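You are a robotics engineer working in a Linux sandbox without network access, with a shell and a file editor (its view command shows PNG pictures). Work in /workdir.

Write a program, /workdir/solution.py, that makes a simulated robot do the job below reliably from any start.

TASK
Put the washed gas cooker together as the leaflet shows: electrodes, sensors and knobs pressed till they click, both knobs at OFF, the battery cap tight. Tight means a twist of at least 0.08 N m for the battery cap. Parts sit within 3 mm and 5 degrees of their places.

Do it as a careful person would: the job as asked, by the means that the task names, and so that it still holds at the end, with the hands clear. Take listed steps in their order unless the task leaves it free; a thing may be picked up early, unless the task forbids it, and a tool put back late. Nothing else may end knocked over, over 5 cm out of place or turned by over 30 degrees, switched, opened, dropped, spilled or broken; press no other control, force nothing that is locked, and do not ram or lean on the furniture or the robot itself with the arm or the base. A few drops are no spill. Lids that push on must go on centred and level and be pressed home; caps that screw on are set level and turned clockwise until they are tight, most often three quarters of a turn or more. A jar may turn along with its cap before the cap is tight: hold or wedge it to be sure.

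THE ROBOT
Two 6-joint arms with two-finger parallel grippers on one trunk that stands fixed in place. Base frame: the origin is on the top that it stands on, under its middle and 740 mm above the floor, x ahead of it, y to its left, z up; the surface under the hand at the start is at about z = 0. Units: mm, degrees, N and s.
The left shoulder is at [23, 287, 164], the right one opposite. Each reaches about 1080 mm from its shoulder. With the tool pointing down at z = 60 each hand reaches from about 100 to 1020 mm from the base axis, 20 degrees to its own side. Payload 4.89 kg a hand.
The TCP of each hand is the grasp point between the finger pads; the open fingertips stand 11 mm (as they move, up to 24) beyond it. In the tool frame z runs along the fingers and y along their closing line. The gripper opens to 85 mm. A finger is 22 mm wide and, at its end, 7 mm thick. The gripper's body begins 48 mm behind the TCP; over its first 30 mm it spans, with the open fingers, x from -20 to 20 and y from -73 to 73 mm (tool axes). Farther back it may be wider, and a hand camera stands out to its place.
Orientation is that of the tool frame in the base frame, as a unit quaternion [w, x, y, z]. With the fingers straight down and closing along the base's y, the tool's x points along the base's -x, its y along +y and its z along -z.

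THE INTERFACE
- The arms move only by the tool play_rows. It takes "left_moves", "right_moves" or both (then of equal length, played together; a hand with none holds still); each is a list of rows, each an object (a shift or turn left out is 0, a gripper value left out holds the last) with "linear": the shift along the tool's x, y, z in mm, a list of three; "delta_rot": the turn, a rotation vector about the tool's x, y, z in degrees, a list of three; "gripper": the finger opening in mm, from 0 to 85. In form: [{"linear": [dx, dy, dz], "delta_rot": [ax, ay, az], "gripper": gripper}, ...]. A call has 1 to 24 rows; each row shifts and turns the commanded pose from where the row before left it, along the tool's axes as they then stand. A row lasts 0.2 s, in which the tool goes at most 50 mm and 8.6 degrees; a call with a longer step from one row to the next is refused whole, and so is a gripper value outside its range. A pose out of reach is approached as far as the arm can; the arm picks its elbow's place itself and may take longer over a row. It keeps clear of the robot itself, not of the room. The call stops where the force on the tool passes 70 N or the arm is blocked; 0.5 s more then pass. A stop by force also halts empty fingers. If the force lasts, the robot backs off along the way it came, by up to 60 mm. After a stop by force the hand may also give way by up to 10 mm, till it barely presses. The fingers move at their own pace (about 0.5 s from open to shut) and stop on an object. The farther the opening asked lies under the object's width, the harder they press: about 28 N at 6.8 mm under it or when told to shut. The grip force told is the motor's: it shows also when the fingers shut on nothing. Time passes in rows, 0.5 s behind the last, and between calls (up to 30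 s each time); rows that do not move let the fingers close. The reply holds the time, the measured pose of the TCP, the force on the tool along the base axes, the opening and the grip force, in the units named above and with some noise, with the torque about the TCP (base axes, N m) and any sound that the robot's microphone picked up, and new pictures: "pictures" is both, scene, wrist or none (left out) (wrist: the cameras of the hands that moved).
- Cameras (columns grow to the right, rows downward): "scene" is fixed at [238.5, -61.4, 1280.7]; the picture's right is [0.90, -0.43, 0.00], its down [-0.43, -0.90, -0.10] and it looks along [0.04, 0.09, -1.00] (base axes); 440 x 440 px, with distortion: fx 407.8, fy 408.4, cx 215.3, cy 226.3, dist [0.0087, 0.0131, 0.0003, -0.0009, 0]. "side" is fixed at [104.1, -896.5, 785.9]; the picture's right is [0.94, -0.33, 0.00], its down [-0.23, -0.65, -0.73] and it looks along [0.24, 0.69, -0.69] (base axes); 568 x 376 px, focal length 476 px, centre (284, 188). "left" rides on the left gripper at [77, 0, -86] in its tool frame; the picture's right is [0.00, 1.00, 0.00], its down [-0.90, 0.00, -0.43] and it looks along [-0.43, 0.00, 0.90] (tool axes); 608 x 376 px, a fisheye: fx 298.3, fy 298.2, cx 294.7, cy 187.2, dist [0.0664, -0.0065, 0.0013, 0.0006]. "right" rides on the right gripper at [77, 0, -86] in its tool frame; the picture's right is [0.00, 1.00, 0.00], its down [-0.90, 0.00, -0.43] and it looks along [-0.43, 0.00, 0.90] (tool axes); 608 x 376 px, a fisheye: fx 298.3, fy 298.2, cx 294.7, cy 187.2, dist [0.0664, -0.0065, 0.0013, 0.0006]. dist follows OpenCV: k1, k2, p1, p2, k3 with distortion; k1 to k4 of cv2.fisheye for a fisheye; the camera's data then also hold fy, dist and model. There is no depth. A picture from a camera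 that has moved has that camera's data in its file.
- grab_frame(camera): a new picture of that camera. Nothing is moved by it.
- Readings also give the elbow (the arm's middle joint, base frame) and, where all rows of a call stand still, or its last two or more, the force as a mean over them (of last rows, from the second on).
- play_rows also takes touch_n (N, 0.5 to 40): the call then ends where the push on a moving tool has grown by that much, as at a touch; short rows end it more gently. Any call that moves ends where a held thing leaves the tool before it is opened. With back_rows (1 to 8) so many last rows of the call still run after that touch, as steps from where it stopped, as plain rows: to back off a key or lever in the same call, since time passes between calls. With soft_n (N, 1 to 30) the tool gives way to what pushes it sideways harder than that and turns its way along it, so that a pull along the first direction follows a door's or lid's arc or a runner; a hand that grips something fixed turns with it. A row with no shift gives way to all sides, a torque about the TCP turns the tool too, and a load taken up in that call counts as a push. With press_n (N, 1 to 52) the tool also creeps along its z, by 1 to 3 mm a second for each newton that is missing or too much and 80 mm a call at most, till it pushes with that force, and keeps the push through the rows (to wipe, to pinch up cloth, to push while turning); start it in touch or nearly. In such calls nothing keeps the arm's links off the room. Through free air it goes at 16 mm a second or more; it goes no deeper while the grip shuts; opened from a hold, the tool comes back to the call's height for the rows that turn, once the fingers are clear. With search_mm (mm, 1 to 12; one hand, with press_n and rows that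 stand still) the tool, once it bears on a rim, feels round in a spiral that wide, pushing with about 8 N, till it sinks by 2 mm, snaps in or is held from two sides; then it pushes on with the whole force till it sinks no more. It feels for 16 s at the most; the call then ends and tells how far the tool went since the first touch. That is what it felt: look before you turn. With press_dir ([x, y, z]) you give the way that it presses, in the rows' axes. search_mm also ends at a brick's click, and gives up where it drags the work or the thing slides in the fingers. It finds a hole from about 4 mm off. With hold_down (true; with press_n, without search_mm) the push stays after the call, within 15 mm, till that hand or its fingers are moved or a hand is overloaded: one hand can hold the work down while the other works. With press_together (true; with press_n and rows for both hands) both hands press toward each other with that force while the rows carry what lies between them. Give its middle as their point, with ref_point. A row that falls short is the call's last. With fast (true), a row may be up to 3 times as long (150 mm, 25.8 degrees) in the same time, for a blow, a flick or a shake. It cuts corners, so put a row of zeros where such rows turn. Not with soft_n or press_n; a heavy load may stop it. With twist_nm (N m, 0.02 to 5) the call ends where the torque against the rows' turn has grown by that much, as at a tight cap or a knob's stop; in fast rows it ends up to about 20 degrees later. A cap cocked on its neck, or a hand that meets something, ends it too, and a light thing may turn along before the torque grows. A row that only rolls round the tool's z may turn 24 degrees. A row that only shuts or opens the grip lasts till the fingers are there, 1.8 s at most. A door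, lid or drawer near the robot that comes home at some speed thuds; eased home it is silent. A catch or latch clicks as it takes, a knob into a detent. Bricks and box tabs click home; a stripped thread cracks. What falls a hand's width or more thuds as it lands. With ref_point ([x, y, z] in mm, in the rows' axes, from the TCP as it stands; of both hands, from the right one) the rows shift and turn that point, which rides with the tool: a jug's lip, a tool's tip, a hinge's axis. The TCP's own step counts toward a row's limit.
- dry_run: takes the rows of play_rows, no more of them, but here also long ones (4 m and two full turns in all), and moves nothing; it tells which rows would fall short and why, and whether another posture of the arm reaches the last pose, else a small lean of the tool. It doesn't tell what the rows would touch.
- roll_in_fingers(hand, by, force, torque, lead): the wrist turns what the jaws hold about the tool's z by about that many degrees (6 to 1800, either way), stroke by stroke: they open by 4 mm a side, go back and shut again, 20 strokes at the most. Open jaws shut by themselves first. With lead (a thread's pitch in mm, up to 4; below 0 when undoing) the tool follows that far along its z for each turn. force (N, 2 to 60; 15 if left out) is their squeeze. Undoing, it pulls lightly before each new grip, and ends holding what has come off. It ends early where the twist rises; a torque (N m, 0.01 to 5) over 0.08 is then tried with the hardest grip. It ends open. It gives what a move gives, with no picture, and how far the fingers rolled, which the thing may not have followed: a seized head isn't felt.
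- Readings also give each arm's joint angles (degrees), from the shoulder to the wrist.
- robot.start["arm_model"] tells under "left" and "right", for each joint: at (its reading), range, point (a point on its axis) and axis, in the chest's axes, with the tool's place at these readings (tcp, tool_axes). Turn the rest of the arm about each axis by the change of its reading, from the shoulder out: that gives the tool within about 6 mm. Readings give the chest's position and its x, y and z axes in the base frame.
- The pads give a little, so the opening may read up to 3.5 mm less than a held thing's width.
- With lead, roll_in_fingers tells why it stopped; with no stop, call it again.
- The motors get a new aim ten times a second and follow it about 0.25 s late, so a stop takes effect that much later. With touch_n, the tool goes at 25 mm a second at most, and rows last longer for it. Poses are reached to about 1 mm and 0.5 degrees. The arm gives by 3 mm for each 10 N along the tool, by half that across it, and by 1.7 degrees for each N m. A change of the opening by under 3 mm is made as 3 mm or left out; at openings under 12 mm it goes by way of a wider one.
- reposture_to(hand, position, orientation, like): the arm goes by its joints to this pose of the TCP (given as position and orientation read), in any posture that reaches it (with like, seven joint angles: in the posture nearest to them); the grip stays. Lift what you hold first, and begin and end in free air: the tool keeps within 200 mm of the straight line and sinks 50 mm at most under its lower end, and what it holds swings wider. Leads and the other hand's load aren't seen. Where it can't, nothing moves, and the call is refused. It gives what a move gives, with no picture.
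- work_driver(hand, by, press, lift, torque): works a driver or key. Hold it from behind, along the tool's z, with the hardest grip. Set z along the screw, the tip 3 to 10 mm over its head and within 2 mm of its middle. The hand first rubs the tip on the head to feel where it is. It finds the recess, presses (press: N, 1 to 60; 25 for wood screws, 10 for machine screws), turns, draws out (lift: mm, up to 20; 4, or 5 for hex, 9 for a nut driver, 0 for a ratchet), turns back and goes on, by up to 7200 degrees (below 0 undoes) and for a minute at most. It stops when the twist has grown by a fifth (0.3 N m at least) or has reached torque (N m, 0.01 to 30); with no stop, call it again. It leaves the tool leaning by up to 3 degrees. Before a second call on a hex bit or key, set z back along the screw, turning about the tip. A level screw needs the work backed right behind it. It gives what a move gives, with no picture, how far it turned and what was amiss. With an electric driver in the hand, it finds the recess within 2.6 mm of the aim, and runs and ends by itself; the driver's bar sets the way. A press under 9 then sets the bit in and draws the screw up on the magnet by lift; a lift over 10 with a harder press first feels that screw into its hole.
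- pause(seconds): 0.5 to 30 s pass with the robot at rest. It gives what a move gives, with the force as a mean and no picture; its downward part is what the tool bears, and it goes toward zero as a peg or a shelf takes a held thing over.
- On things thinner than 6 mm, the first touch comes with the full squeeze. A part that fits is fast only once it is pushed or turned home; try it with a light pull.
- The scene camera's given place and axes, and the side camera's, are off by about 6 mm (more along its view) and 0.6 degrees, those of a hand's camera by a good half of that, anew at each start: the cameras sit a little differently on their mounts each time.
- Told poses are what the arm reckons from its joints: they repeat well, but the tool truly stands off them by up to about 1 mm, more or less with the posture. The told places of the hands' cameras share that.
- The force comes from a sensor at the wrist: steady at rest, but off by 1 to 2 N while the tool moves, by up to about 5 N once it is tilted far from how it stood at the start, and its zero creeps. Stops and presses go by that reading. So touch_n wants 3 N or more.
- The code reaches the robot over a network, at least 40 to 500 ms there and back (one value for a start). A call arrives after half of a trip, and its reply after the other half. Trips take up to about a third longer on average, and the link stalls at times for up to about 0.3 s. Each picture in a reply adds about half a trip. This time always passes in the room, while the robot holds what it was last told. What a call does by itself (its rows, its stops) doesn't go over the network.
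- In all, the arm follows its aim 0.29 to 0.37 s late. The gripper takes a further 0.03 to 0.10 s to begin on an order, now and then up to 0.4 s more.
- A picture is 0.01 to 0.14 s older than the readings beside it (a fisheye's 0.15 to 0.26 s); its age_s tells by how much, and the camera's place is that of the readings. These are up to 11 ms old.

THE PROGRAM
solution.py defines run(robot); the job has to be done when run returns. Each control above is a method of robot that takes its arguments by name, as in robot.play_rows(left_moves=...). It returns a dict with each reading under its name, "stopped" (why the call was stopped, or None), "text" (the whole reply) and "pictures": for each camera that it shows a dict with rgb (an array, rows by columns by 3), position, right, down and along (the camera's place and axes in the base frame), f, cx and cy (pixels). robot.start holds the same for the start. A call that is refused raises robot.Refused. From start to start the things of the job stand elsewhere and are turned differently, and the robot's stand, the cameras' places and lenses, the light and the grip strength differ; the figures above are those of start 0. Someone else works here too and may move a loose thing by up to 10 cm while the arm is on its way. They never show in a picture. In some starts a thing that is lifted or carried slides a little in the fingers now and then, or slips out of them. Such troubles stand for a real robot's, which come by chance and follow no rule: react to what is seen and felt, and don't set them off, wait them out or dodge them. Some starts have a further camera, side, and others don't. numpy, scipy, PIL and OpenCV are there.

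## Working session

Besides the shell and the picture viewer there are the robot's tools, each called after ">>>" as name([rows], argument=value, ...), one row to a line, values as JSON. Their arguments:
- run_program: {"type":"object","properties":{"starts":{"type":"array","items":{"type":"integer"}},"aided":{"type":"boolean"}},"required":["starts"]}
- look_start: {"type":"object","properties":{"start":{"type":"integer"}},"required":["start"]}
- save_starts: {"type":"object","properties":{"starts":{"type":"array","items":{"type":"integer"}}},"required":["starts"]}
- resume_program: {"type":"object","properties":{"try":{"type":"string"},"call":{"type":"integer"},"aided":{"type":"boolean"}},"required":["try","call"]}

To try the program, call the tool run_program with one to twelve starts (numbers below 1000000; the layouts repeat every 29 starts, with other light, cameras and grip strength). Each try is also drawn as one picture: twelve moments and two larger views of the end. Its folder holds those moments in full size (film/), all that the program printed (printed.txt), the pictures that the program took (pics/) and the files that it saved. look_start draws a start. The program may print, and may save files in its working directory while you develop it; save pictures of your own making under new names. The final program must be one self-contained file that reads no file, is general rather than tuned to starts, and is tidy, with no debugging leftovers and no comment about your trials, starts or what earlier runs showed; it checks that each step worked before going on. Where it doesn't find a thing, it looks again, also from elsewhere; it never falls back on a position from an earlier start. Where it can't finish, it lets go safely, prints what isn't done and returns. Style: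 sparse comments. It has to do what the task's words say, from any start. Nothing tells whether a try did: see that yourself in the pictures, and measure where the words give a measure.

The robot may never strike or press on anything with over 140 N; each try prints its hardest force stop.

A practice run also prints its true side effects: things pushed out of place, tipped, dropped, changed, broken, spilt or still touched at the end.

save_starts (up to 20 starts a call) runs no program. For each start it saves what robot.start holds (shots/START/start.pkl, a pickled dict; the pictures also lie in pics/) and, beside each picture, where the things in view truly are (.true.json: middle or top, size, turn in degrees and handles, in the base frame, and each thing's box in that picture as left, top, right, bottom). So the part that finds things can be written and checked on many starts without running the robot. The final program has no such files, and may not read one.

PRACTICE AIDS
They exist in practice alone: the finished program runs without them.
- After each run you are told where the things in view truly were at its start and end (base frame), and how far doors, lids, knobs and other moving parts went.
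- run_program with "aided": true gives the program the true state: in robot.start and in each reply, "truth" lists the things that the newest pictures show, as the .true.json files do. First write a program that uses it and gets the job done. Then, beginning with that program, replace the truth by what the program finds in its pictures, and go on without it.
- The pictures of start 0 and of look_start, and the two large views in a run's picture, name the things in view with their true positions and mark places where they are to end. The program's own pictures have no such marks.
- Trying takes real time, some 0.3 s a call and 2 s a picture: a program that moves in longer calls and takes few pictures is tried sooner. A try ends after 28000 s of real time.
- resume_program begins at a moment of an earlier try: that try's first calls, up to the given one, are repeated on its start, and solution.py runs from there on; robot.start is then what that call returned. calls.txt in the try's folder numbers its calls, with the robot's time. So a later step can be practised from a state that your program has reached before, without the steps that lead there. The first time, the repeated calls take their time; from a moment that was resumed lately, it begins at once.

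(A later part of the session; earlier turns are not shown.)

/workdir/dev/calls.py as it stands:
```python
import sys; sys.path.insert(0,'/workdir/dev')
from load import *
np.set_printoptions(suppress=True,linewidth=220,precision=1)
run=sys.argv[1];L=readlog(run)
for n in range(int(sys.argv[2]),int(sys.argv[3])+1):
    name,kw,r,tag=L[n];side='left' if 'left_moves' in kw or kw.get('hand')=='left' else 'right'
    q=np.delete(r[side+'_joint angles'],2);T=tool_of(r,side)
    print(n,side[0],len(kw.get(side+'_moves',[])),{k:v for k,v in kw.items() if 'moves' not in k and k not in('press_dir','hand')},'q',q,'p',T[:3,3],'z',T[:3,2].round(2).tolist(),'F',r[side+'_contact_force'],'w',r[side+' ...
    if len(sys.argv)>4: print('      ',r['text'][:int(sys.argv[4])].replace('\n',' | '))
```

>>> run_program(starts=[200,201,202,203,204,205,206,207,208,209,210,211])

```text
start 200: the program ran to its end; ended at 1129 s after 356 calls; force stops 0; side effects: none; picture: runs/027_start200/film.png
truly, at the start (base frame, mm): gas cooker body middle [448.0, 124.0, 43.0], turned -90.0 degrees; large spill ring middle [307.0, 426.0, 8.0], turned 8.0 degrees; large burner head middle [198.0, -395.0, 10.0], turned 32.0 degrees; large flame ring middle [410.0, 563.0, 6.0], turned 98.0 degrees; large burner cap middle [465.0, -423.0, 7.0], turned -88.0 degrees; pan support middle [591.0, 464.0, 30.0], turned 76.0 degrees; knob bezel middle [183.0, 430.0, 4.0], turned -2.0 degrees; small spill ring middle [383.0, -201.0, 8.0], turned -115.0 degrees; small burner head middle [16.0, 280.0, 10.0], turned -33.0 degrees; small flame ring middle [369.0, -377.0, 6.0], turned 25.0 degrees; small burner cap middle [264.0, 548.0, 7.0], turned -87.0 degrees; pan support middle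 [612.0, -247.0, 30.0], turned -154.0 degrees; knob bezel middle [164.0, -224.0, 4.0], turned -20.0 degrees; ignition battery middle [167.0, 38.0, 25.0], turned -95.0 degrees; white spark electrode middle [220.0, 224.0, 5.0], turned -79.0 degrees; copper flame sensor middle [276.0, -22.0, 5.0], turned -91.0 degrees
truly, at the end (base frame, mm): gas cooker body middle [447.0, 124.0, 43.0], turned -90.0 degrees; large spill ring middle [478.0, 227.0, 70.0], turned -97.0 degrees; large burner head middle [478.0, 227.0, 78.0], turned -164.0 degrees; large flame ring middle [478.0, 227.0, 89.0], turned 53.0 degrees; large burner cap middle [478.0, 227.0, 96.0], turned -13.0 degrees; pan support middle [478.0, 227.0, 92.0], turned 91.0 degrees; knob bezel middle [356.0, 20.0, 66.0], turned -150.0 degrees; small spill ring middle [480.0, 21.0, 70.0], turned -115.0 degrees; small burner head middle [479.0, 21.0, 78.0], turned -93.0 degrees; small flame ring middle [479.0, 20.0, 89.0], turned 82.0 degrees; small burner cap middle [480.0, 21.0, 96.0], turned -147.0 degrees; pan support middle [479.0, 21.0, 92.0], turned -89.0 degrees; knob bezel middle [355.0, 226.0, 66.0], turned -35.0 degrees; ignition battery middle [355.0, 123.0, 57.0], turned -65.0 degrees; copper flame sensor middle [502.0, -1.0, 86.0], turned 151.0 degrees; gas knob middle [356.0, 20.0, 83.0], turned -91.0 degrees
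seated 20 retries 7 drops 0 0 skipped []

start 201: the program ran to its end; ended at 1261 s after 383 calls; force stops 0; side effects: none; picture: runs/027_start201/film.png
truly, at the start (base frame, mm): gas cooker body middle [449.0, 213.0, 43.0], turned -91.0 degrees; large spill ring middle [377.0, 529.0, 8.0], turned -75.0 degrees; large burner head middle [141.0, -259.0, 10.0], turned -140.0 degrees; large flame ring middle [295.0, 715.0, 6.0], turned 51.0 degrees; large burner cap middle [402.0, -232.0, 7.0], turned 69.0 degrees; pan support middle [601.0, 628.0, 30.0], turned -94.0 degrees; knob bezel middle [120.0, 534.0, 4.0], turned -163.0 degrees; small spill ring middle [323.0, -100.0, 8.0], turned -72.0 degrees; small burner head middle [54.0, 237.0, 10.0], turned -118.0 degrees; small flame ring middle [303.0, -339.0, 6.0], turned 88.0 degrees; small burner cap middle [468.0, 680.0, 7.0], turned 11.0 degrees; pan support middle [569.0, -110.0, 30.0], turned 173.0 degrees; knob bezel middle [197.0, -151.0, 4.0], turned -136.0 degrees; ignition battery middle [275.0, 278.0, 25.0], turned -58.0 degrees; white spark electrode middle [213.0, 325.0, 5.0], turned -74.0 degrees; copper flame sensor middle [169.0, 171.0, 5.0], turned 75.0 degrees
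truly, at the end (base frame, mm): gas cooker body middle [449.0, 213.0, 43.0], turned -91.0 degrees; large spill ring middle [482.0, 316.0, 70.0], turned -166.0 degrees; large burner head middle [482.0, 316.0, 78.0], turned -20.0 degrees; large flame ring middle [482.0, 316.0, 89.0], turned -26.0 degrees; large burner cap middle [483.0, 316.0, 96.0], turned 114.0 degrees; pan support middle [482.0, 316.0, 92.0], turned -90.0 degrees; knob bezel middle [355.0, 112.0, 66.0], turned -75.0 degrees; small spill ring middle [477.0, 109.0, 70.0], turned -57.0 degrees; small burner head middle [478.0, 110.0, 78.0], turned -30.0 degrees; small flame ring middle [478.0, 110.0, 89.0], turned 102.0 degrees; small burner cap middle [478.0, 109.0, 96.0], turned -20.0 degrees; pan support middle [478.0, 110.0, 92.0], turned 179.0 degrees; knob bezel middle [359.0, 318.0, 66.0], turned -126.0 degrees; copper flame sensor middle [508.0, 288.0, 86.0], turned 84.0 degrees; gas knob middle [355.0, 112.0, 83.0], turned -91.0 degrees; white spark electrode middle [500.0, 132.0, 86.0], turned 116.0 degrees
seated 20 retries 7 drops 0 0 skipped []

start 202: the program ran to its end; ended at 1261 s after 384 calls; force stops 0; side effects: none; picture: runs/027_start202/film.png
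truly, at the start (base frame, mm): gas cooker body middle [448.0, -81.0, 43.0], turned -92.0 degrees; large spill ring middle [318.0, 257.0, 8.0], turned -75.0 degrees; large burner head middle [272.0, -471.0, 10.0], turned -101.0 degrees; large flame ring middle [522.0, 224.0, 6.0], turned 146.0 degrees; large burner cap middle [380.0, -538.0, 7.0], turned -42.0 degrees; pan support middle [507.0, 381.0, 30.0], turned -98.0 degrees; knob bezel middle [193.0, 181.0, 4.0], turned 1.0 degrees; small spill ring middle [402.0, -392.0, 8.0], turned 92.0 degrees; small burner head middle [126.0, 285.0, 10.0], turned -93.0 degrees; small flame ring middle [399.0, -629.0, 6.0], turned 88.0 degrees; small burner cap middle [333.0, 454.0, 7.0], turned 160.0 degrees; pan support middle [622.0, -464.0, 30.0], turned -60.0 degrees; knob bezel middle [190.0, -409.0, 4.0], turned 99.0 degrees; ignition battery middle [141.0, -133.0, 25.0], turned -54.0 degrees; white spark electrode middle [260.0, 75.0, 5.0], turned 59.0 degrees; copper flame sensor middle [239.0, -139.0, 26.0], turned -89.0 degrees
truly, at the end (base frame, mm): gas cooker body middle [448.0, -81.0, 43.0], turned -92.0 degrees; large spill ring middle [483.0, 21.0, 70.0], turned -160.0 degrees; large burner head middle [483.0, 21.0, 78.0], turned -73.0 degrees; large flame ring middle [483.0, 21.0, 89.0], turned 160.0 degrees; large burner cap middle [484.0, 20.0, 96.0], turned 0.0 degrees; pan support middle [476.0, -185.0, 92.0], turned 178.0 degrees; knob bezel middle [360.0, 26.0, 66.0], turned -47.0 degrees; small spill ring middle [475.0, -184.0, 70.0], turned 105.0 degrees; small burner head middle [476.0, -185.0, 78.0], turned 130.0 degrees; small flame ring middle [476.0, -185.0, 89.0], turned -129.0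 degrees; small burner cap middle [476.0, -185.0, 96.0], turned -172.0 degrees; pan support middle [482.0, 20.0, 92.0], turned -2.0 degrees; knob bezel middle [353.0, -180.0, 66.0], turned -101.0 degrees; white spark electrode middle [498.0, -163.0, 86.0], turned 63.0 degrees; copper flame sensor middle [509.0, -7.0, 86.0], turned -64.0 degrees; gas knob middle [360.0, 25.0, 83.0], turned -92.0 degrees
seated 20 retries 8 drops 4 0 skipped []

start 203: the program ran to its end; ended at 1375 s after 399 calls; force stops 1, the hardest at 70 N; side effects: none; picture: runs/027_start203/film.png
truly, at the start (base frame, mm): gas cooker body middle [455.0, 11.0, 43.0], turned -91.0 degrees; large spill ring middle [190.0, 294.0, 8.0], turned 101.0 degrees; large burner head middle [272.0, -484.0, 10.0], turned 13.0 degrees; large flame ring middle [40.0, 190.0, 6.0], turned -7.0 degrees; large burner cap middle [525.0, -531.0, 7.0], turned -2.0 degrees; pan support middle [500.0, 354.0, 30.0], turned -168.0 degrees; knob bezel middle [140.0, -5.0, 4.0], turned -41.0 degrees; small spill ring middle [362.0, -335.0, 8.0], turned -120.0 degrees; small burner head middle [307.0, 470.0, 10.0], turned 83.0 degrees; small flame ring middle [193.0, -415.0, 6.0], turned -15.0 degrees; small burner cap middle [450.0, 529.0, 7.0], turned -156.0 degrees; pan support middle [580.0, -331.0, 30.0], turned 13.0 degrees; knob bezel middle [241.0, -215.0, 4.0], turned 176.0 degrees; ignition battery middle [244.0, 0.0, 29.0], turned -90.0 degrees; white spark electrode middle [257.0, 154.0, 5.0], turned 135.0 degrees; copper flame sensor middle [289.0, -123.0, 5.0], turned -90.0 degrees
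truly, at the end (base frame, mm): gas cooker body middle [455.0, 11.0, 43.0], turned -91.0 degrees; large spill ring middle [489.0, 113.0, 70.0], turned 24.0 degrees; large burner head middle [488.0, 113.0, 78.0], turned 162.0 degrees; large flame ring middle [489.0, 113.0, 89.0], turned 52.0 degrees; large burner cap middle [489.0, 114.0, 96.0], turned 72.0 degrees; pan support middle [488.0, 113.0, 92.0], turned 179.0 degrees; knob bezel middle [365.0, 115.0, 66.0], turned -27.0 degrees; small spill ring middle [485.0, -92.0, 70.0], turned -60.0 degrees; small burner head middle [484.0, -93.0, 78.0], turned 36.0 degrees; small flame ring middle [484.0, -93.0, 89.0], turned -32.0 degrees; small burner cap middle [484.0, -93.0, 96.0], turned -98.0 degrees; pan support middle [485.0, -94.0, 92.0], turned 89.0 degrees; knob bezel middle [362.0, -91.0, 66.0], turned -110.0 degrees; ignition battery middle [363.0, 12.0, 57.0], turned -76.0 degrees; gas knob middle [365.0, 115.0, 83.0], turned -91.0 degrees; white spark electrode middle [507.0, -71.0, 86.0], turned 69.0 degrees
seated 20 retries 8 drops 1 0 skipped []

start 204: the program ran to its end; ended at 1442 s after 394 calls; force stops 0; side effects: none; picture: runs/027_start204/film.png
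truly, at the start (base frame, mm): gas cooker body middle [441.0, 10.0, 43.0], turned -86.0 degrees; large spill ring middle [372.0, 371.0, 8.0], turned 163.0 degrees; large burner head middle [179.0, -376.0, 10.0], turned 129.0 degrees; large flame ring middle [531.0, 527.0, 6.0], turned 67.0 degrees; large burner cap middle [403.0, -496.0, 7.0], turned -134.0 degrees; pan support middle [599.0, 359.0, 30.0], turned -97.0 degrees; knob bezel middle [24.0, 176.0, 4.0], turned 126.0 degrees; small spill ring middle [362.0, -357.0, 8.0], turned -79.0 degrees; small burner head middle [223.0, 441.0, 10.0], turned -81.0 degrees; small flame ring middle [256.0, -495.0, 6.0], turned -99.0 degrees; small burner cap middle [222.0, 505.0, 7.0], turned 89.0 degrees; pan support middle [584.0, -336.0, 30.0], turned 109.0 degrees; knob bezel middle [35.0, -140.0, 4.0], turned -132.0 degrees; ignition battery middle [139.0, -19.0, 25.0], turned -154.0 degrees; white spark electrode middle [241.0, 143.0, 5.0], turned -99.0 degrees; copper flame sensor middle [177.0, -10.0, 5.0], turned -131.0 degrees
truly, at the end (base frame, mm): gas cooker body middle [441.0, 10.0, 43.0], turned -86.0 degrees; large spill ring middle [464.0, 114.0, 70.0], turned 107.0 degrees; large burner head middle [465.0, 115.0, 78.0], turned -61.0 degrees; large flame ring middle [465.0, 114.0, 89.0], turned 11.0 degrees; large burner cap middle [465.0, 114.0, 96.0], turned -74.0 degrees; pan support middle [464.0, 115.0, 92.0], turned -86.0 degrees; knob bezel middle [342.0, 106.0, 66.0], turned -174.0 degrees; small spill ring middle [481.0, -91.0, 70.0], turned -45.0 degrees; small burner head middle [480.0, -91.0, 78.0], turned 148.0 degrees; small flame ring middle [480.0, -91.0, 89.0], turned -124.0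 degrees; small burner cap middle [481.0, -91.0, 96.0], turned 63.0 degrees; pan support middle [480.0, -91.0, 92.0], turned -176.0 degrees; knob bezel middle [358.0, -100.0, 66.0], turned -158.0 degrees; ignition battery middle [349.0, 2.0, 57.0], turned -149.0 degrees; copper flame sensor middle [493.0, 90.0, 86.0], turned 70.0 degrees; gas knob middle [357.0, -100.0, 83.0], turned -86.0 degrees
seated 20 retries 8 drops 2 0 skipped []

start 205: the program ran to its end; ended at 1136 s after 356 calls; force stops 0; side effects: none; picture: runs/027_start205/film.png
truly, at the start (base frame, mm): gas cooker body middle [457.0, 194.0, 43.0], turned -88.0 degrees; large spill ring middle [207.0, 515.0, 8.0], turned -172.0 degrees; large burner head middle [404.0, -369.0, 10.0], turned -92.0 degrees; large flame ring middle [335.0, 664.0, 6.0], turned -38.0 degrees; large burner cap middle [427.0, -223.0, 7.0], turned -4.0 degrees; pan support middle [563.0, 522.0, 30.0], turned -77.0 degrees; knob bezel middle [139.0, 139.0, 4.0], turned 27.0 degrees; small spill ring middle [138.0, -191.0, 8.0], turned -28.0 degrees; small burner head middle [238.0, 733.0, 10.0], turned -121.0 degrees; small flame ring middle [159.0, -56.0, 6.0], turned -105.0 degrees; small burner cap middle [368.0, 541.0, 7.0], turned 46.0 degrees; pan support middle [580.0, -131.0, 30.0], turned -97.0 degrees; knob bezel middle [264.0, -310.0, 4.0], turned 175.0 degrees; ignition battery middle [219.0, 318.0, 25.0], turned -161.0 degrees; white spark electrode middle [180.0, 297.0, 5.0], turned 78.0 degrees; copper flame sensor middle [141.0, 247.0, 5.0], turned -8.0 degrees
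truly, at the end (base frame, mm): gas cooker body middle [457.0, 194.0, 43.0], turned -88.0 degrees; large spill ring middle [485.0, 297.0, 70.0], turned 40.0 degrees; large burner head middle [485.0, 298.0, 78.0], turned 75.0 degrees; large flame ring middle [485.0, 298.0, 89.0], turned -97.0 degrees; large burner cap middle [486.0, 298.0, 96.0], turned 44.0 degrees; pan support middle [485.0, 298.0, 92.0], turned -88.0 degrees; knob bezel middle [362.0, 294.0, 66.0], turned 75.0 degrees; small spill ring middle [491.0, 91.0, 70.0], turned -101.0 degrees; small burner head middle [491.0, 91.0, 78.0], turned 168.0 degrees; small flame ring middle [492.0, 91.0, 89.0], turned -44.0 degrees; small burner cap middle [492.0, 91.0, 96.0], turned -2.0 degrees; pan support middle [491.0, 92.0, 92.0], turned -88.0 degrees; knob bezel middle [369.0, 88.0, 66.0], turned -78.0 degrees; ignition battery middle [365.0, 192.0, 57.0], turned -130.0 degrees; copper flame sensor middle [514.0, 70.0, 86.0], turned -62.0 degrees; gas knob middle [369.0, 88.0, 83.0], turned -91.0 degrees
seated 20 retries 6 drops 3 0 skipped []

start 206: the program ran to its end; ended at 1001 s after 330 calls; force stops 0; side effects: none; picture: runs/027_start206/film.png
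truly, at the start (base frame, mm): gas cooker body middle [440.0, 3.0, 43.0], turned -88.0 degrees; large spill ring middle [329.0, 339.0, 8.0], turned -142.0 degrees; large burner head middle [230.0, -309.0, 10.0], turned 61.0 degrees; large flame ring middle [326.0, 509.0, 6.0], turned 129.0 degrees; large burner cap middle [501.0, -509.0, 7.0], turned -86.0 degrees; pan support middle [537.0, 342.0, 30.0], turned -73.0 degrees; knob bezel middle [93.0, 145.0, 4.0], turned 70.0 degrees; small spill ring middle [362.0, -300.0, 8.0], turned -80.0 degrees; small burner head middle [81.0, 277.0, 10.0], turned -139.0 degrees; small flame ring middle [68.0, -260.0, 6.0], turned -154.0 degrees; small burner cap middle [416.0, 543.0, 7.0], turned 58.0 degrees; pan support middle [617.0, -342.0, 30.0], turned -109.0 degrees; knob bezel middle [357.0, -425.0, 4.0], turned 160.0 degrees; ignition battery middle [174.0, 149.0, 25.0], turned 44.0 degrees; white spark electrode middle [118.0, 8.0, 5.0], turned 15.0 degrees; copper flame sensor middle [178.0, 19.0, 5.0], turned -97.0 degrees
truly, at the end (base frame, mm): gas cooker body middle [440.0, 3.0, 43.0], turned -88.0 degrees; large spill ring middle [468.0, 107.0, 70.0], turned 130.0 degrees; large burner head middle [467.0, 107.0, 78.0], turned 48.0 degrees; large flame ring middle [467.0, 107.0, 89.0], turned 87.0 degrees; large burner cap middle [468.0, 107.0, 96.0], turned -24.0 degrees; pan support middle [468.0, 107.0, 92.0], turned -88.0 degrees; knob bezel middle [352.0, -102.0, 66.0], turned -33.0 degrees; small spill ring middle [475.0, -99.0, 70.0], turned -33.0 degrees; small burner head middle [474.0, -98.0, 78.0], turned 103.0 degrees; small flame ring middle [475.0, -98.0, 89.0], turned 133.0 degrees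; small burner cap middle [474.0, -97.0, 96.0], turned -165.0 degrees; pan support middle [474.0, -99.0, 92.0], turned -88.0 degrees; knob bezel middle [345.0, 103.0, 66.0], turned -123.0 degrees; ignition battery middle [347.0, 0.0, 57.0], turned 15.0 degrees; white spark electrode middle [496.0, -76.0, 86.0], turned 50.0 degrees; copper flame sensor middle [495.0, 81.0, 86.0], turned 70.0 degrees
seated 20 retries 3 drops 0 0 skipped []

start 207: the program ran to its end; ended at 1104 s after 338 calls; force stops 0; side effects: none; picture: runs/027_start207/film.png
truly, at the start (base frame, mm): gas cooker body middle [445.0, 8.0, 43.0], turned -89.0 degrees; large spill ring middle [337.0, 326.0, 8.0], turned -92.0 degrees; large burner head middle [385.0, -500.0, 10.0], turned 110.0 degrees; large flame ring middle [693.0, 281.0, 6.0], turned -177.0 degrees; large burner cap middle [601.0, -515.0, 7.0], turned -72.0 degrees; pan support middle [532.0, 442.0, 30.0], turned 75.0 degrees; knob bezel middle [202.0, 420.0, 4.0], turned -119.0 degrees; small spill ring middle [354.0, -343.0, 8.0], turned -9.0 degrees; small burner head middle [120.0, 264.0, 10.0], turned 124.0 degrees; small flame ring middle [190.0, -435.0, 6.0], turned -143.0 degrees; small burner cap middle [363.0, 440.0, 7.0], turned 167.0 degrees; pan support middle [586.0, -344.0, 30.0], turned -160.0 degrees; knob bezel middle [90.0, -255.0, 4.0], turned -110.0 degrees; ignition battery middle [185.0, -149.0, 25.0], turned 68.0 degrees; white spark electrode middle [212.0, 111.0, 5.0], turned -150.0 degrees; copper flame sensor middle [226.0, -169.0, 5.0], turned -21.0 degrees
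truly, at the end (base frame, mm): gas cooker body middle [445.0, 8.0, 43.0], turned -89.0 degrees; large spill ring middle [474.0, 111.0, 70.0], turned -166.0 degrees; large burner head middle [473.0, 111.0, 78.0], turned 171.0 degrees; large flame ring middle [473.0, 111.0, 89.0], turned -176.0 degrees; large burner cap middle [473.0, 111.0, 96.0], turned 5.0 degrees; pan support middle [478.0, -95.0, 92.0], turned 92.0 degrees; knob bezel middle [350.0, 108.0, 66.0], turned 63.0 degrees; small spill ring middle [479.0, -94.0, 70.0], turned -7.0 degrees; small burner head middle [479.0, -94.0, 78.0], turned -160.0 degrees; small burner cap middle [479.0, -95.0, 96.0], turned -161.0 degrees; pan support middle [473.0, 111.0, 92.0], turned -179.0 degrees; knob bezel middle [356.0, -98.0, 66.0], turned 26.0 degrees; ignition battery middle [352.0, 5.0, 57.0], turned 69.0 degrees; white spark electrode middle [500.0, -72.0, 86.0], turned 65.0 degrees; gas knob middle [355.0, -98.0, 83.0], turned -89.0 degrees; gas knob middle [350.0, 108.0, 83.0], turned -88.0 degrees
seated 20 retries 5 drops 0 0 skipped []

start 208: the program ran to its end; ended at 1360 s after 413 calls; force stops 0; side effects: none; picture: runs/027_start208/film.png
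truly, at the start (base frame, mm): gas cooker body middle [449.0, 53.0, 43.0], turned -91.0 degrees; large spill ring middle [250.0, 372.0, 8.0], turned -165.0 degrees; large burner head middle [242.0, -464.0, 10.0], turned 88.0 degrees; large flame ring middle [278.0, 508.0, 6.0], turned 84.0 degrees; large burner cap middle [491.0, -426.0, 7.0], turned -102.0 degrees; pan support middle [576.0, 424.0, 30.0], turned 108.0 degrees; knob bezel middle [153.0, 604.0, 4.0], turned 165.0 degrees; small spill ring middle [317.0, -310.0, 8.0], turned -77.0 degrees; small burner head middle [402.0, 542.0, 10.0], turned -105.0 degrees; small flame ring middle [55.0, -237.0, 6.0], turned 73.0 degrees; small burner cap middle [431.0, 358.0, 7.0], turned -92.0 degrees; pan support middle [611.0, -286.0, 30.0], turned 101.0 degrees; knob bezel middle [455.0, -249.0, 4.0], turned -177.0 degrees; ignition battery middle [282.0, 3.0, 25.0], turned -100.0 degrees; white spark electrode middle [168.0, 109.0, 5.0], turned 140.0 degrees; copper flame sensor middle [101.0, 142.0, 5.0], turned -124.0 degrees
truly, at the end (base frame, mm): gas cooker body middle [449.0, 53.0, 43.0], turned -91.0 degrees; large spill ring middle [483.0, 155.0, 70.0], turned 90.0 degrees; large burner head middle [483.0, 156.0, 78.0], turned -148.0 degrees; large flame ring middle [483.0, 156.0, 89.0], turned 22.0 degrees; large burner cap middle [484.0, 156.0, 96.0], turned -89.0 degrees; pan support middle [483.0, 156.0, 92.0], turned 88.0 degrees; knob bezel middle [355.0, -47.0, 66.0], turned 28.0 degrees; small spill ring middle [478.0, -51.0, 70.0], turned -48.0 degrees; small burner head middle [477.0, -51.0, 78.0], turned -151.0 degrees; small flame ring middle [478.0, -51.0, 89.0], turned -18.0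 degrees; small burner cap middle [478.0, -51.0, 96.0], turned 102.0 degrees; pan support middle [478.0, -50.0, 92.0], turned 179.0 degrees; knob bezel middle [360.0, 158.0, 66.0], turned -146.0 degrees; ignition battery middle [357.0, 56.0, 57.0], turned -131.0 degrees; white spark electrode middle [510.0, 182.0, 86.0], turned 54.0 degrees; gas knob middle [355.0, -47.0, 83.0], turned -91.0 degrees
seated 20 retries 10 drops 4 0 skipped []

start 209: the program ran to its end; ended at 1190 s after 369 calls; force stops 0; side effects: none; picture: runs/027_start209/film.png
truly, at the start (base frame, mm): gas cooker body middle [446.0, -100.0, 43.0], turned -90.0 degrees; large spill ring middle [117.0, 145.0, 8.0], turned -111.0 degrees; large burner head middle [420.0, -678.0, 10.0], turned -2.0 degrees; large flame ring middle [448.0, 415.0, 6.0], turned -70.0 degrees; large burner cap middle [428.0, -580.0, 7.0], turned 72.0 degrees; pan support middle [568.0, 251.0, 30.0], turned -115.0 degrees; knob bezel middle [290.0, 253.0, 4.0], turned 117.0 degrees; small spill ring middle [235.0, -484.0, 8.0], turned 140.0 degrees; small burner head middle [161.0, 313.0, 10.0], turned 75.0 degrees; small flame ring middle [133.0, -619.0, 6.0], turned -7.0 degrees; small burner cap middle [416.0, 202.0, 7.0], turned 93.0 degrees; pan support middle [615.0, -470.0, 30.0], turned 158.0 degrees; knob bezel middle [393.0, -467.0, 4.0], turned 166.0 degrees; ignition battery middle [192.0, -146.0, 25.0], turned 174.0 degrees; white spark electrode middle [109.0, -68.0, 5.0], turned -65.0 degrees; copper flame sensor middle [95.0, -135.0, 5.0], turned 144.0 degrees
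truly, at the end (base frame, mm): gas cooker body middle [446.0, -100.0, 43.0], turned -90.0 degrees; large spill ring middle [478.0, 4.0, 70.0], turned 159.0 degrees; large burner head middle [477.0, 3.0, 78.0], turned 72.0 degrees; large flame ring middle [477.0, 4.0, 89.0], turned 5.0 degrees; large burner cap middle [478.0, 3.0, 96.0], turned 117.0 degrees; pan support middle [478.0, -203.0, 92.0], turned -180.0 degrees; knob bezel middle [355.0, -203.0, 66.0], turned 73.0 degrees; small spill ring middle [477.0, -202.0, 70.0], turned 80.0 degrees; small burner head middle [478.0, -203.0, 78.0], turned -75.0 degrees; small flame ring middle [478.0, -203.0, 89.0], turned 68.0 degrees; small burner cap middle [479.0, -203.0, 96.0], turned 48.0 degrees; pan support middle [478.0, 3.0, 92.0], turned -180.0 degrees; knob bezel middle [354.0, 4.0, 66.0], turned -119.0 degrees; ignition battery middle [354.0, -100.0, 57.0], turned 159.0 degrees; white spark electrode middle [499.0, -181.0, 86.0], turned 115.0 degrees; copper flame sensor middle [499.0, -225.0, 86.0], turned -77.0 degrees
seated 20 retries 6 drops 0 0 skipped []

start 210: the program ran to its end; ended at 1256 s after 380 calls; force stops 0; side effects: none; picture: runs/027_start210/film.png
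truly, at the start (base frame, mm): gas cooker body middle [449.0, 5.0, 43.0], turned -90.0 degrees; large spill ring middle [368.0, 315.0, 8.0], turned -87.0 degrees; large burner head middle [204.0, -282.0, 10.0], turned 20.0 degrees; large flame ring middle [203.0, 362.0, 6.0], turned 16.0 degrees; large burner cap middle [512.0, -396.0, 7.0], turned -104.0 degrees; pan support middle [636.0, 348.0, 30.0], turned 103.0 degrees; knob bezel middle [138.0, 77.0, 4.0], turned 108.0 degrees; small spill ring middle [349.0, -408.0, 8.0], turned 127.0 degrees; small burner head middle [435.0, 433.0, 10.0], turned -157.0 degrees; small flame ring middle [334.0, -541.0, 6.0], turned -50.0 degrees; small burner cap middle [320.0, 436.0, 7.0], turned -123.0 degrees; pan support middle [691.0, -356.0, 30.0], turned -55.0 degrees; knob bezel middle [518.0, -276.0, 4.0], turned 14.0 degrees; ignition battery middle [279.0, -71.0, 25.0], turned -132.0 degrees; white spark electrode middle [266.0, 145.0, 5.0], turned -101.0 degrees; copper flame sensor middle [129.0, 6.0, 5.0], turned -78.0 degrees
truly, at the end (base frame, mm): gas cooker body middle [448.0, 5.0, 43.0], turned -90.0 degrees; large spill ring middle [480.0, 108.0, 70.0], turned -177.0 degrees; large burner head middle [480.0, 108.0, 78.0], turned -10.0 degrees; large flame ring middle [480.0, 108.0, 89.0], turned 31.0 degrees; large burner cap middle [480.0, 108.0, 96.0], turned -89.0 degrees; pan support middle [479.0, -98.0, 92.0], turned 90.0 degrees; knob bezel middle [357.0, 108.0, 66.0], turned 152.0 degrees; small spill ring middle [480.0, -98.0, 70.0], turned 127.0 degrees; small burner head middle [479.0, -98.0, 78.0], turned -98.0 degrees; small flame ring middle [480.0, -98.0, 89.0], turned -23.0 degrees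; small burner cap middle [480.0, -98.0, 96.0], turned -108.0 degrees; pan support middle [481.0, 108.0, 92.0], turned -90.0 degrees; knob bezel middle [356.0, -98.0, 66.0], turned 13.0 degrees; ignition battery middle [356.0, 5.0, 57.0], turned -162.0 degrees; white spark electrode middle [502.0, -76.0, 86.0], turned 45.0 degrees; copper flame sensor middle [501.0, -121.0, 86.0], turned -63.0 degrees
seated 20 retries 8 drops 0 0 skipped []

start 211: the program ran to its end; ended at 1983 s after 516 calls; force stops 0; side effects: none; picture: runs/027_start211/film.png
truly, at the start (base frame, mm): gas cooker body middle [444.0, 64.0, 43.0], turned -89.0 degrees; large spill ring middle [410.0, 363.0, 8.0], turned -82.0 degrees; large burner head middle [191.0, -442.0, 10.0], turned -39.0 degrees; large flame ring middle [227.0, 557.0, 6.0], turned -127.0 degrees; large burner cap middle [203.0, -305.0, 7.0], turned -139.0 degrees; pan support middle [610.0, 481.0, 30.0], turned -93.0 degrees; knob bezel middle [126.0, 115.0, 4.0], turned -143.0 degrees; small spill ring middle [358.0, -319.0, 8.0], turned -89.0 degrees; small burner head middle [198.0, 368.0, 10.0], turned -31.0 degrees; small flame ring middle [357.0, -432.0, 6.0], turned -88.0 degrees; small burner cap middle [369.0, 529.0, 7.0], turned -61.0 degrees; pan support middle [648.0, -288.0, 30.0], turned 50.0 degrees; knob bezel middle [235.0, -189.0, 4.0], turned -20.0 degrees; ignition battery middle [259.0, -23.0, 25.0], turned -3.0 degrees; white spark electrode middle [127.0, 120.0, 13.0], turned -73.0 degrees; copper flame sensor middle [202.0, -54.0, 5.0], turned -21.0 degrees
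truly, at the end (base frame, mm): gas cooker body middle [444.0, 65.0, 43.0], turned -89.0 degrees; large spill ring middle [474.0, 169.0, 70.0], turned -82.0 degrees; large burner head middle [474.0, 168.0, 78.0], turned -83.0 degrees; large flame ring middle [474.0, 168.0, 89.0], turned 173.0 degrees; large burner cap middle [474.0, 168.0, 96.0], turned -169.0 degrees; pan support middle [475.0, 168.0, 92.0], turned -89.0 degrees; knob bezel middle [351.0, 166.0, 66.0], turned -113.0 degrees; small spill ring middle [477.0, -39.0, 70.0], turned -43.0 degrees; small burner head middle [476.0, -38.0, 78.0], turned 149.0 degrees; small flame ring middle [476.0, -39.0, 89.0], turned -42.0 degrees; small burner cap middle [477.0, -39.0, 96.0], turned -106.0 degrees; pan support middle [477.0, -39.0, 92.0], turned 90.0 degrees; knob bezel middle [354.0, -40.0, 66.0], turned 26.0 degrees; ignition battery middle [353.0, 64.0, 57.0], turned 13.0 degrees; white spark electrode middle [499.0, -16.0, 86.0], turned 80.0 degrees; copper flame sensor middle [499.0, -60.0, 86.0], turned 65.0 degrees
seated 20 retries 14 drops 0 0 skipped []
```

```bash
cd /workdir && mkdir -p old/src_v9 && cp src/* old/src_v9/ && python3 dev/story.py '027_*'; grep -n "pop'\|passed its limit\|LEANT\|leant\|EXC\|nudged" runs/027_*/debug.txt | cut -c1-200
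```

```text
##### 027_start200
0 senso #32: Dl pr-3.4 seen0.54 ok pushT
12 suppo #235: Dl look0.13 srch | Dl ok
15 bezel #275: Dl ok ex(356,20,66 t0 0.64)
##### 027_start201
0 senso #36: Dl seen0.53 ok pushT
14 bezel #248: Dl pr4.6 sp-0.6 ok ex(358,318,65 t7 0.61) | Sl/t7 sd ex(432,515,4 t0 0.65) | Dl ok
##### 027_start202
4 ring #104: Dr DROP | ex(317,258,7 t0 0.61) Dr ok
9 ring #177: Dr DROP | ex(400,-628,6 t0 0.69) Dr ok
10 cap #205: Dr DROP | ex(386,-540,7 t0 0.78) Dr DROP | ex(386,-540,7 t0 0.83) Dr ok
12 suppo #254: Dr pr5.4 sp1.8 ok ex(482,20,65 t0 0.72)
##### 027_start203
0 senso #32: Sr sd | Dr | Dl seen0.74 ok pushT
2 elect #94: Sr sd | Dl pr-5. seen0.46 ok pushT
3 elect #126: Sl sd | Dl seen0.37 ok ex(506,-71,85 t0 0.57) pushT
5 ring #174: Dl pr7.6 DROP sp4.2 <slip> | ex(486,-92,69 t0 0.49) COMB(486,-92,69 t0 0.51)
##### 027_start204
1 senso #48: Sl sd | Dr seen0.57 ok pushT
2 elect #80: Sr sd | Dl pr-4.4 seen0.71 ok pushT
9 ring #203: Dl ok?0.37 ex(480,-91,89 t0 0.43) COMB(479,-90,88 t0 0.6)
12 suppo #251: Dl DROP | ex(602,356,3 t0 0.75) Dl ok
17 knob #325: Dr | Dr DROP | ex(237,-204,12 t0 0.73) Dr ok
##### 027_start205
9 ring #166: Dl DROP | ex(157,-56,6 t0 0.7) Dl DROP | ex(154,-56,6 t0 0.67) Dl ok
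11 cap #215: Dl DROP | ex(385,525,7 t0 0.83) Dl ok
##### 027_start206
##### 027_start207
4 ring #104: Dr pr9. sp3. <slip> | ex(474,112,69 t0 0.53)
14 bezel #234: Dl <slip> | ex(207,434,4 t0 0.78) Dl ok
##### 027_start208
3 elect #96: Sl sd | Dl look0.35 ok
4 ring #122: Dl DROP | ex(248,372,7 t0 0.68) Dl ok ex(482,155,69 t0 0.6)
6 head #160: Dl DROP | ex(325,-432,10 t0 0.72) Dl DROP | ex(325,-432,10 t0 0.71) Dl ok
11 cap #251: Dr DROP | ex(515,251,84 t90 0.64) Sl sd ex(451,332,7 t0 0.81) | Dl ok
##### 027_start209
1 senso #42: Sr sd | Dr pr-4.2 seen0.71 ok pushT
5 ring #136: Dr pr3.9 ok ex(477,-202,69 t0 0.55)
15 bezel #274: Dr srch <it is not in the hand> | Dr ok
##### 027_start210
0 senso #31: Sr sd | Dr pr-8.6 seen0.53 ok pushT
8 ring #179: Dl ok?0.42 ex(480,108,90 t0 0.5) COMB(480,108,89 t0 0.66)
9 ring #202: Dl look0.03 srch | Dr ok
14 bezel #275: Dl look0.38 srch | Dl look0.38 ok
##### 027_start211
0 senso #31: Dl seen0.33 ok
3 elect #93: srch <room> | srch! ex(831,395,4 t90 0.35) COMB(831,395,4 t90 0.38) <room> | srch! ex(835,494,1 t90 0.37) COMB(835,494,0 t90 0.28) COMB(833,425,3 t96 0.32) <room> | srch <it had to be sought> | Sr look0.27 ex(318,-357,10 t97 0.22) COMB(345,-373,5 t82 0.17) COMB(254,-510,2 t90 0.15) COMB COMB(320,-360,11 t57 0.23) COMB(326,-151,8 t107 0.23) COMB(371,-374,6 t99 0.22) COMB(29,-344,4 t90 0.18) | srch <it had to be sought
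4 ring #256: Dl srch <it is not in the hand> | Dl ok
5 ring #276: Dl ok ex(477,-38,69 t0 0.59)
6 head #291: Dr <the arm cannot lift it> | Sr <the arm cannot lift it> | Sr sd | Dr ok
runs/027_start203/debug.txt:119:   #136 play_rows {'touch_n': 3} stopped in row 12 (left hand): the force on the tool passed its limit at 70 N (the readings are from after the 
```

View /workdir/runs/027_start211/film.png

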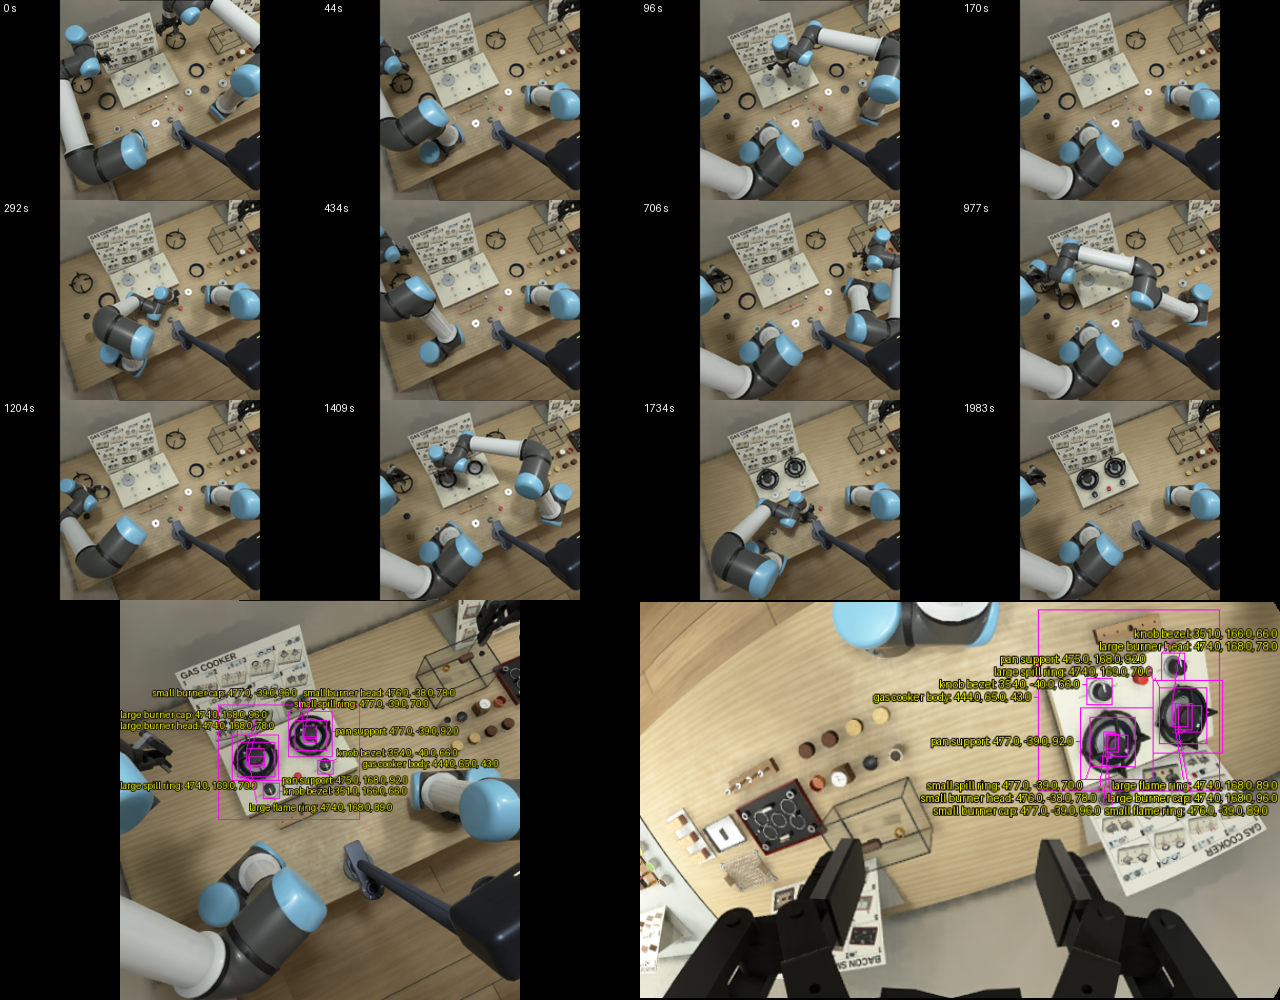

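```bash
cd /workdir && awk '/^== 4 /{exit} {print}' runs/027_start211/debug.txt | grep -v "fallen?\|   #\|  cooker\|  lifted\|  at \|  shut\|in hand\|  down\|  pressed" | cut -c1-170; echo; sed -n 112,126p runs/027_start203/debug.txt | cut -c1-200; python3 dev/calls.py 027_start203 132 138 | cut -c1-220
```

```text
calibrated left [435.2  64.8  61.5] [ 1.85 -0.32  3.62  0.24  0.12  0.07] 0.68
calibrated right [435.5  64.5  61.5] [ 0.04  2.1   0.29  0.08 -0.12  0.  ] 0.71
  found rack [244. 101.   9.] 0 0.78
  found large spill ring [410. 363.   7.] 0 0.7
  found small spill ring [ 358. -318.    7.] 0 0.73
  found large burner head [ 191. -442.   10.] 0 0.72
  found small burner head [198. 369.  10.] 0 0.78
  found large flame ring [227. 557.   6.] 0 0.79
  found small flame ring [ 357. -431.    6.] 0 0.82
  found large burner cap [ 203. -304.    7.] 0 0.82
  found small burner cap [369. 529.   7.] 0 0.8
  found pan support [ 649. -288.    4.] 50 0.81
  found pan support [609. 482.   4.] 87 0.74
  found knob bezel [127. 115.   4.] 0 0.61
  found knob bezel [ 235. -188.    4.] 0 0.71
  found gas knob [135. 275.  12.] 0 0.83
  found gas knob [107.  14.  12.] 0 0.81
  found battery cap [150. -85.  12.] 0 0.88
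  found battery [258. -23.  25.] 0 0.65
  found flame sensor [202. -54.   4.] 159 0.76
  found flame sensor [177.  -8.   4.] 9 0.69
  found spark electrode [218. 236.   4.] 21 0.7
  found spark electrode [777. 286.   4.] -7 0.44
  missing [] 18
  found spark electrode [777. 286.   4.] -7 0.43
  missing [] 18
== 0 flame sensor 0 # 31 137.8
  plan direct left [177.  -8.   4.] tilt 90 3.3 9 55 [175.  14. -31.] 28.9 [502. 141.  68.] 0
  look [161.1 -11.2   4.4] [0.6 0.7] 0.72 [1.3  0.61] False
  seen at [0.4 0.2 0.8] 0.33
  seated [-0.6  0.2  0.5] [ 0. -0.  0.] 0.73 0.68
== 1 flame sensor 0 # 53 247.8
  plan shift left [202. -54.   4.] tilt 90 0.0 9 55 [ 33. 177.  -0.] 28.6 [ 230. -112.    4.] 90
  look [218.  -60.2   4.4] [0.5 0.1] 0.67 [1.84 0.38] False
  set down [0.  0.1 0. ] [ 0.5 -0.5  0.7] 8.9
== 1 flame sensor 1 # 65 281.6
  plan direct left [230. -96.   4.] tilt 90 1.7 9 55 [113. 113. -25.] 14.8 [499. -60.  68.] 0
  look [ 228.2 -112.5    4.4] [1.8 0.1] 0.67 [1.13 0.63] False
  seated [-0.6 -0.1  0.5] [ 0. -0.  0.] 0.67 0.66
== 2 spark electrode 0 # 78 324.2
  plan direct left [218. 236.   4.] tilt 90 3.3 9 55 [171.  32. -30.] 16.8 [502. 195.  68.] 0
  look [203.1 228.5   4.4] [1.1 1.2] 0.61 [0.95 0.48] False
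  seated [ 0.6 -0.  -0.9] [-0.  0.  0.] 0.54 0.6
== 3 spark electrode 0 # 93 369.1
  found spark electrode [776. 286.   4.] -6 0.31
  missing [] 2
spark electrode: there is no room to grip it
== 3 spark electrode 1 # 95 385.9
  missing ['spark electrode'] 2
  hunt examine spark electrode [776. 286.   4.] 3 # 102 cpu 60
  hunt verify spark electrode [831. 395.   4.] 6 # 107 cpu 66
spark electrode: there is no room to grip it
== 3 spark electrode 2 # 107 454.7
  missing ['spark electrode'] 2
  hunt examine spark electrode [831. 395.   4.] 3 # 114 cpu 80
  hunt verify spark electrode [835. 494.   1.] 6 # 119 cpu 85
  hunt verify spark electrode [830. 401.   4.] 9 # 124 cpu 91
spark electrode: there is no room to grip it
== 3 spark electrode 3 # 124 552.9
  found spark electrode [ 195. -450.   25.] -180 0.31
  missing [] 22
spark electrode: it had to be sought
== 3 spark electrode 4 # 154 686.6
  plan shift right [ 195. -450.   25.] tilt 90 11.4 9 55 [  36. -134.   14.] 41.8 [ 484. -364.    4.] 90
  look [ 210.7 -451.2   24.8] [1.3 0.4] 0.27 [0.14 0.25] False
  hunt examine spark electrode [ 195. -450.   25.] 3 # 162 cpu 110
  hunt verify spark electrode [ 318. -357.   10.] 7 # 166 cpu 115
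  hunt verify spark electrode [ 254. -511.    3.] 11 # 172 cpu 121
  hunt comb spark electrode [ 195. -450.   25.] 5 # 177 cpu 126
  hunt verify spark electrode [ 323. -363.   12.] 9 # 183 cpu 149
  hunt verify spark electrode [ 305. -143.   28.] 13 # 188 cpu 156
  hunt verify spark electrode [ 374. -372.    6.] 17 # 193 cpu 168
  hunt verify spark electrode [  58. -355.    4.] 20 # 199 cpu 176
== 3 spark electrode 5 # 199 950.7
  found spark electrode [127. 121.  12.] 110 0.32
  missing [] 27
spark electrode: it had to be sought
== 3 spark electrode 6 # 232 1095.0
  plan shift left [127. 121.  12.] tilt 90 0.0 9 55 [103. 148.  -0.] 27.7 [ 230. -112.    4.] 90
  look [134.3 105.5  12.5] [1.1 3.4] 0.51 [1.13 0.52] False
  set down [-0.1 -0.4  0.8] [ 0.7 -0.3  0.7] 8.9
== 3 spark electrode 7 # 243 1132.2
  plan direct left [230. -96.   4.] tilt 90 1.7 9 55 [113. 113. -25.] 13.9 [498. -16.  68.] 0
  look [ 230.4 -112.5    4.4] [0.6 1.9] 0.63 [1.12 0.57] False
  seated [-0.6  0.   0.4] [-0. -0.  0.] 0.53 0.58

== 3 spark electrode 0 # 126 480.2
  plan shift left [286.  25.   4.] tilt 90 6.0 32 55 [ -5. 180.   0.] 38.8 [264. 179.   4.] 90
  look [279.7  40.2   4.4] [1.2 1.4] 0.59 [0.98 0.55] False
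   #130 play_rows {'touch_n': 3} stopped in row 15 (left hand): the force on the tool changed by as much as was asked; the commanded pose now l 
  at [-0.  -0.4  1.2] [ 0.3 -0.1  0.4]
  shut [-0.  -0.2 -0.1] [0.4 0.4 0.5] 32.4
  lifted [0.  0.5 0.4] 32.4 50
   #136 play_rows {'touch_n': 3} stopped in row 12 (left hand): the force on the tool passed its limit at 70 N (the readings are from after the 
  set down [0.8 0.1 0. ] [-0.1  0.3  0.8] 32.4
== 3 spark electrode 1 # 138 514.4
  plan direct left [250. 171.   4.] tilt 90 1.7 9 55 [-40. 150.   9.] 15.5 [507. -71.  68.] 0
  look [264.5 179.3   4.4] [0.2 1.2] 0.66 [0.97 0.46] False
   #143 play_rows {'touch_n': 3} stopped in row 15 (left hand): the force on the tool changed by as much as was asked; the commanded pose now l 
  at [ 0.2 -0.1  0.4] [ 2.   0.2 -1.3]
  shut [ 0.2 -0.1  0.4] [ 1.4  0.3 -1.2] 8.8
132 l 1 {} q [ 43.2  13.3 129.5 142.8  90.   48.1] p [285.3  24.5  23.8] z [0.0, -0.0, -1.0] F [0.4, 0.4, 0.5] w 32.4 t 500.1 
133 l 10 {'touch_n': 10} q [ 43.2   6.8 126.8 133.6  90.   48.1] p [284.9  24.9  73.9] z [0.0, -0.0, -1.0] F [0.0, 0.5, 0.4] w 32.4 t 503.0 
134 l 15 {} q [ 27.2 -14.5 146.9 132.4  90.  -47.8] p [250.  171.7  68.8] z [0.0, 0.0, -1.0] F [-0.3, -0.3, 0.3] w 32.4 t 506.9 
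135 l 3 {} q [ 27.2  -8.7 149.5 140.7  90.  -47.8] p [250.5 171.5  38. ] z [-0.0, -0.0, -1.0] F [0.1, -0.2, 0.6] w 32.4 t 508.3 
136 l 12 {'touch_n': 3} q [ 27.2  -5.5 150.5 144.9  90.  -47.7] p [250.8 171.2  23.8] z [-0.0, 0.0, -1.0] F [-0.1, 0.3, 0.8] w 32.4 t 511.6 stopped in row 12 (left hand): the force on the tool passed 
137 l 1 {} q [ 27.2  -5.5 150.6 145.   90.  -47.7] p [250.9 171.1  23.7] z [-0.0, -0.0, -1.0] F [0.0, 0.3, 1.0] w 40.4 t 512.9 
138 l 3 {} q [ 27.2 -16.1 145.9 129.9  90.  -47.7] p [250.2 171.3  79. ] z [0.0, 0.0, -1.0] F [0.3, -0.5, 0.3] w 40.4 t 514.4 
```

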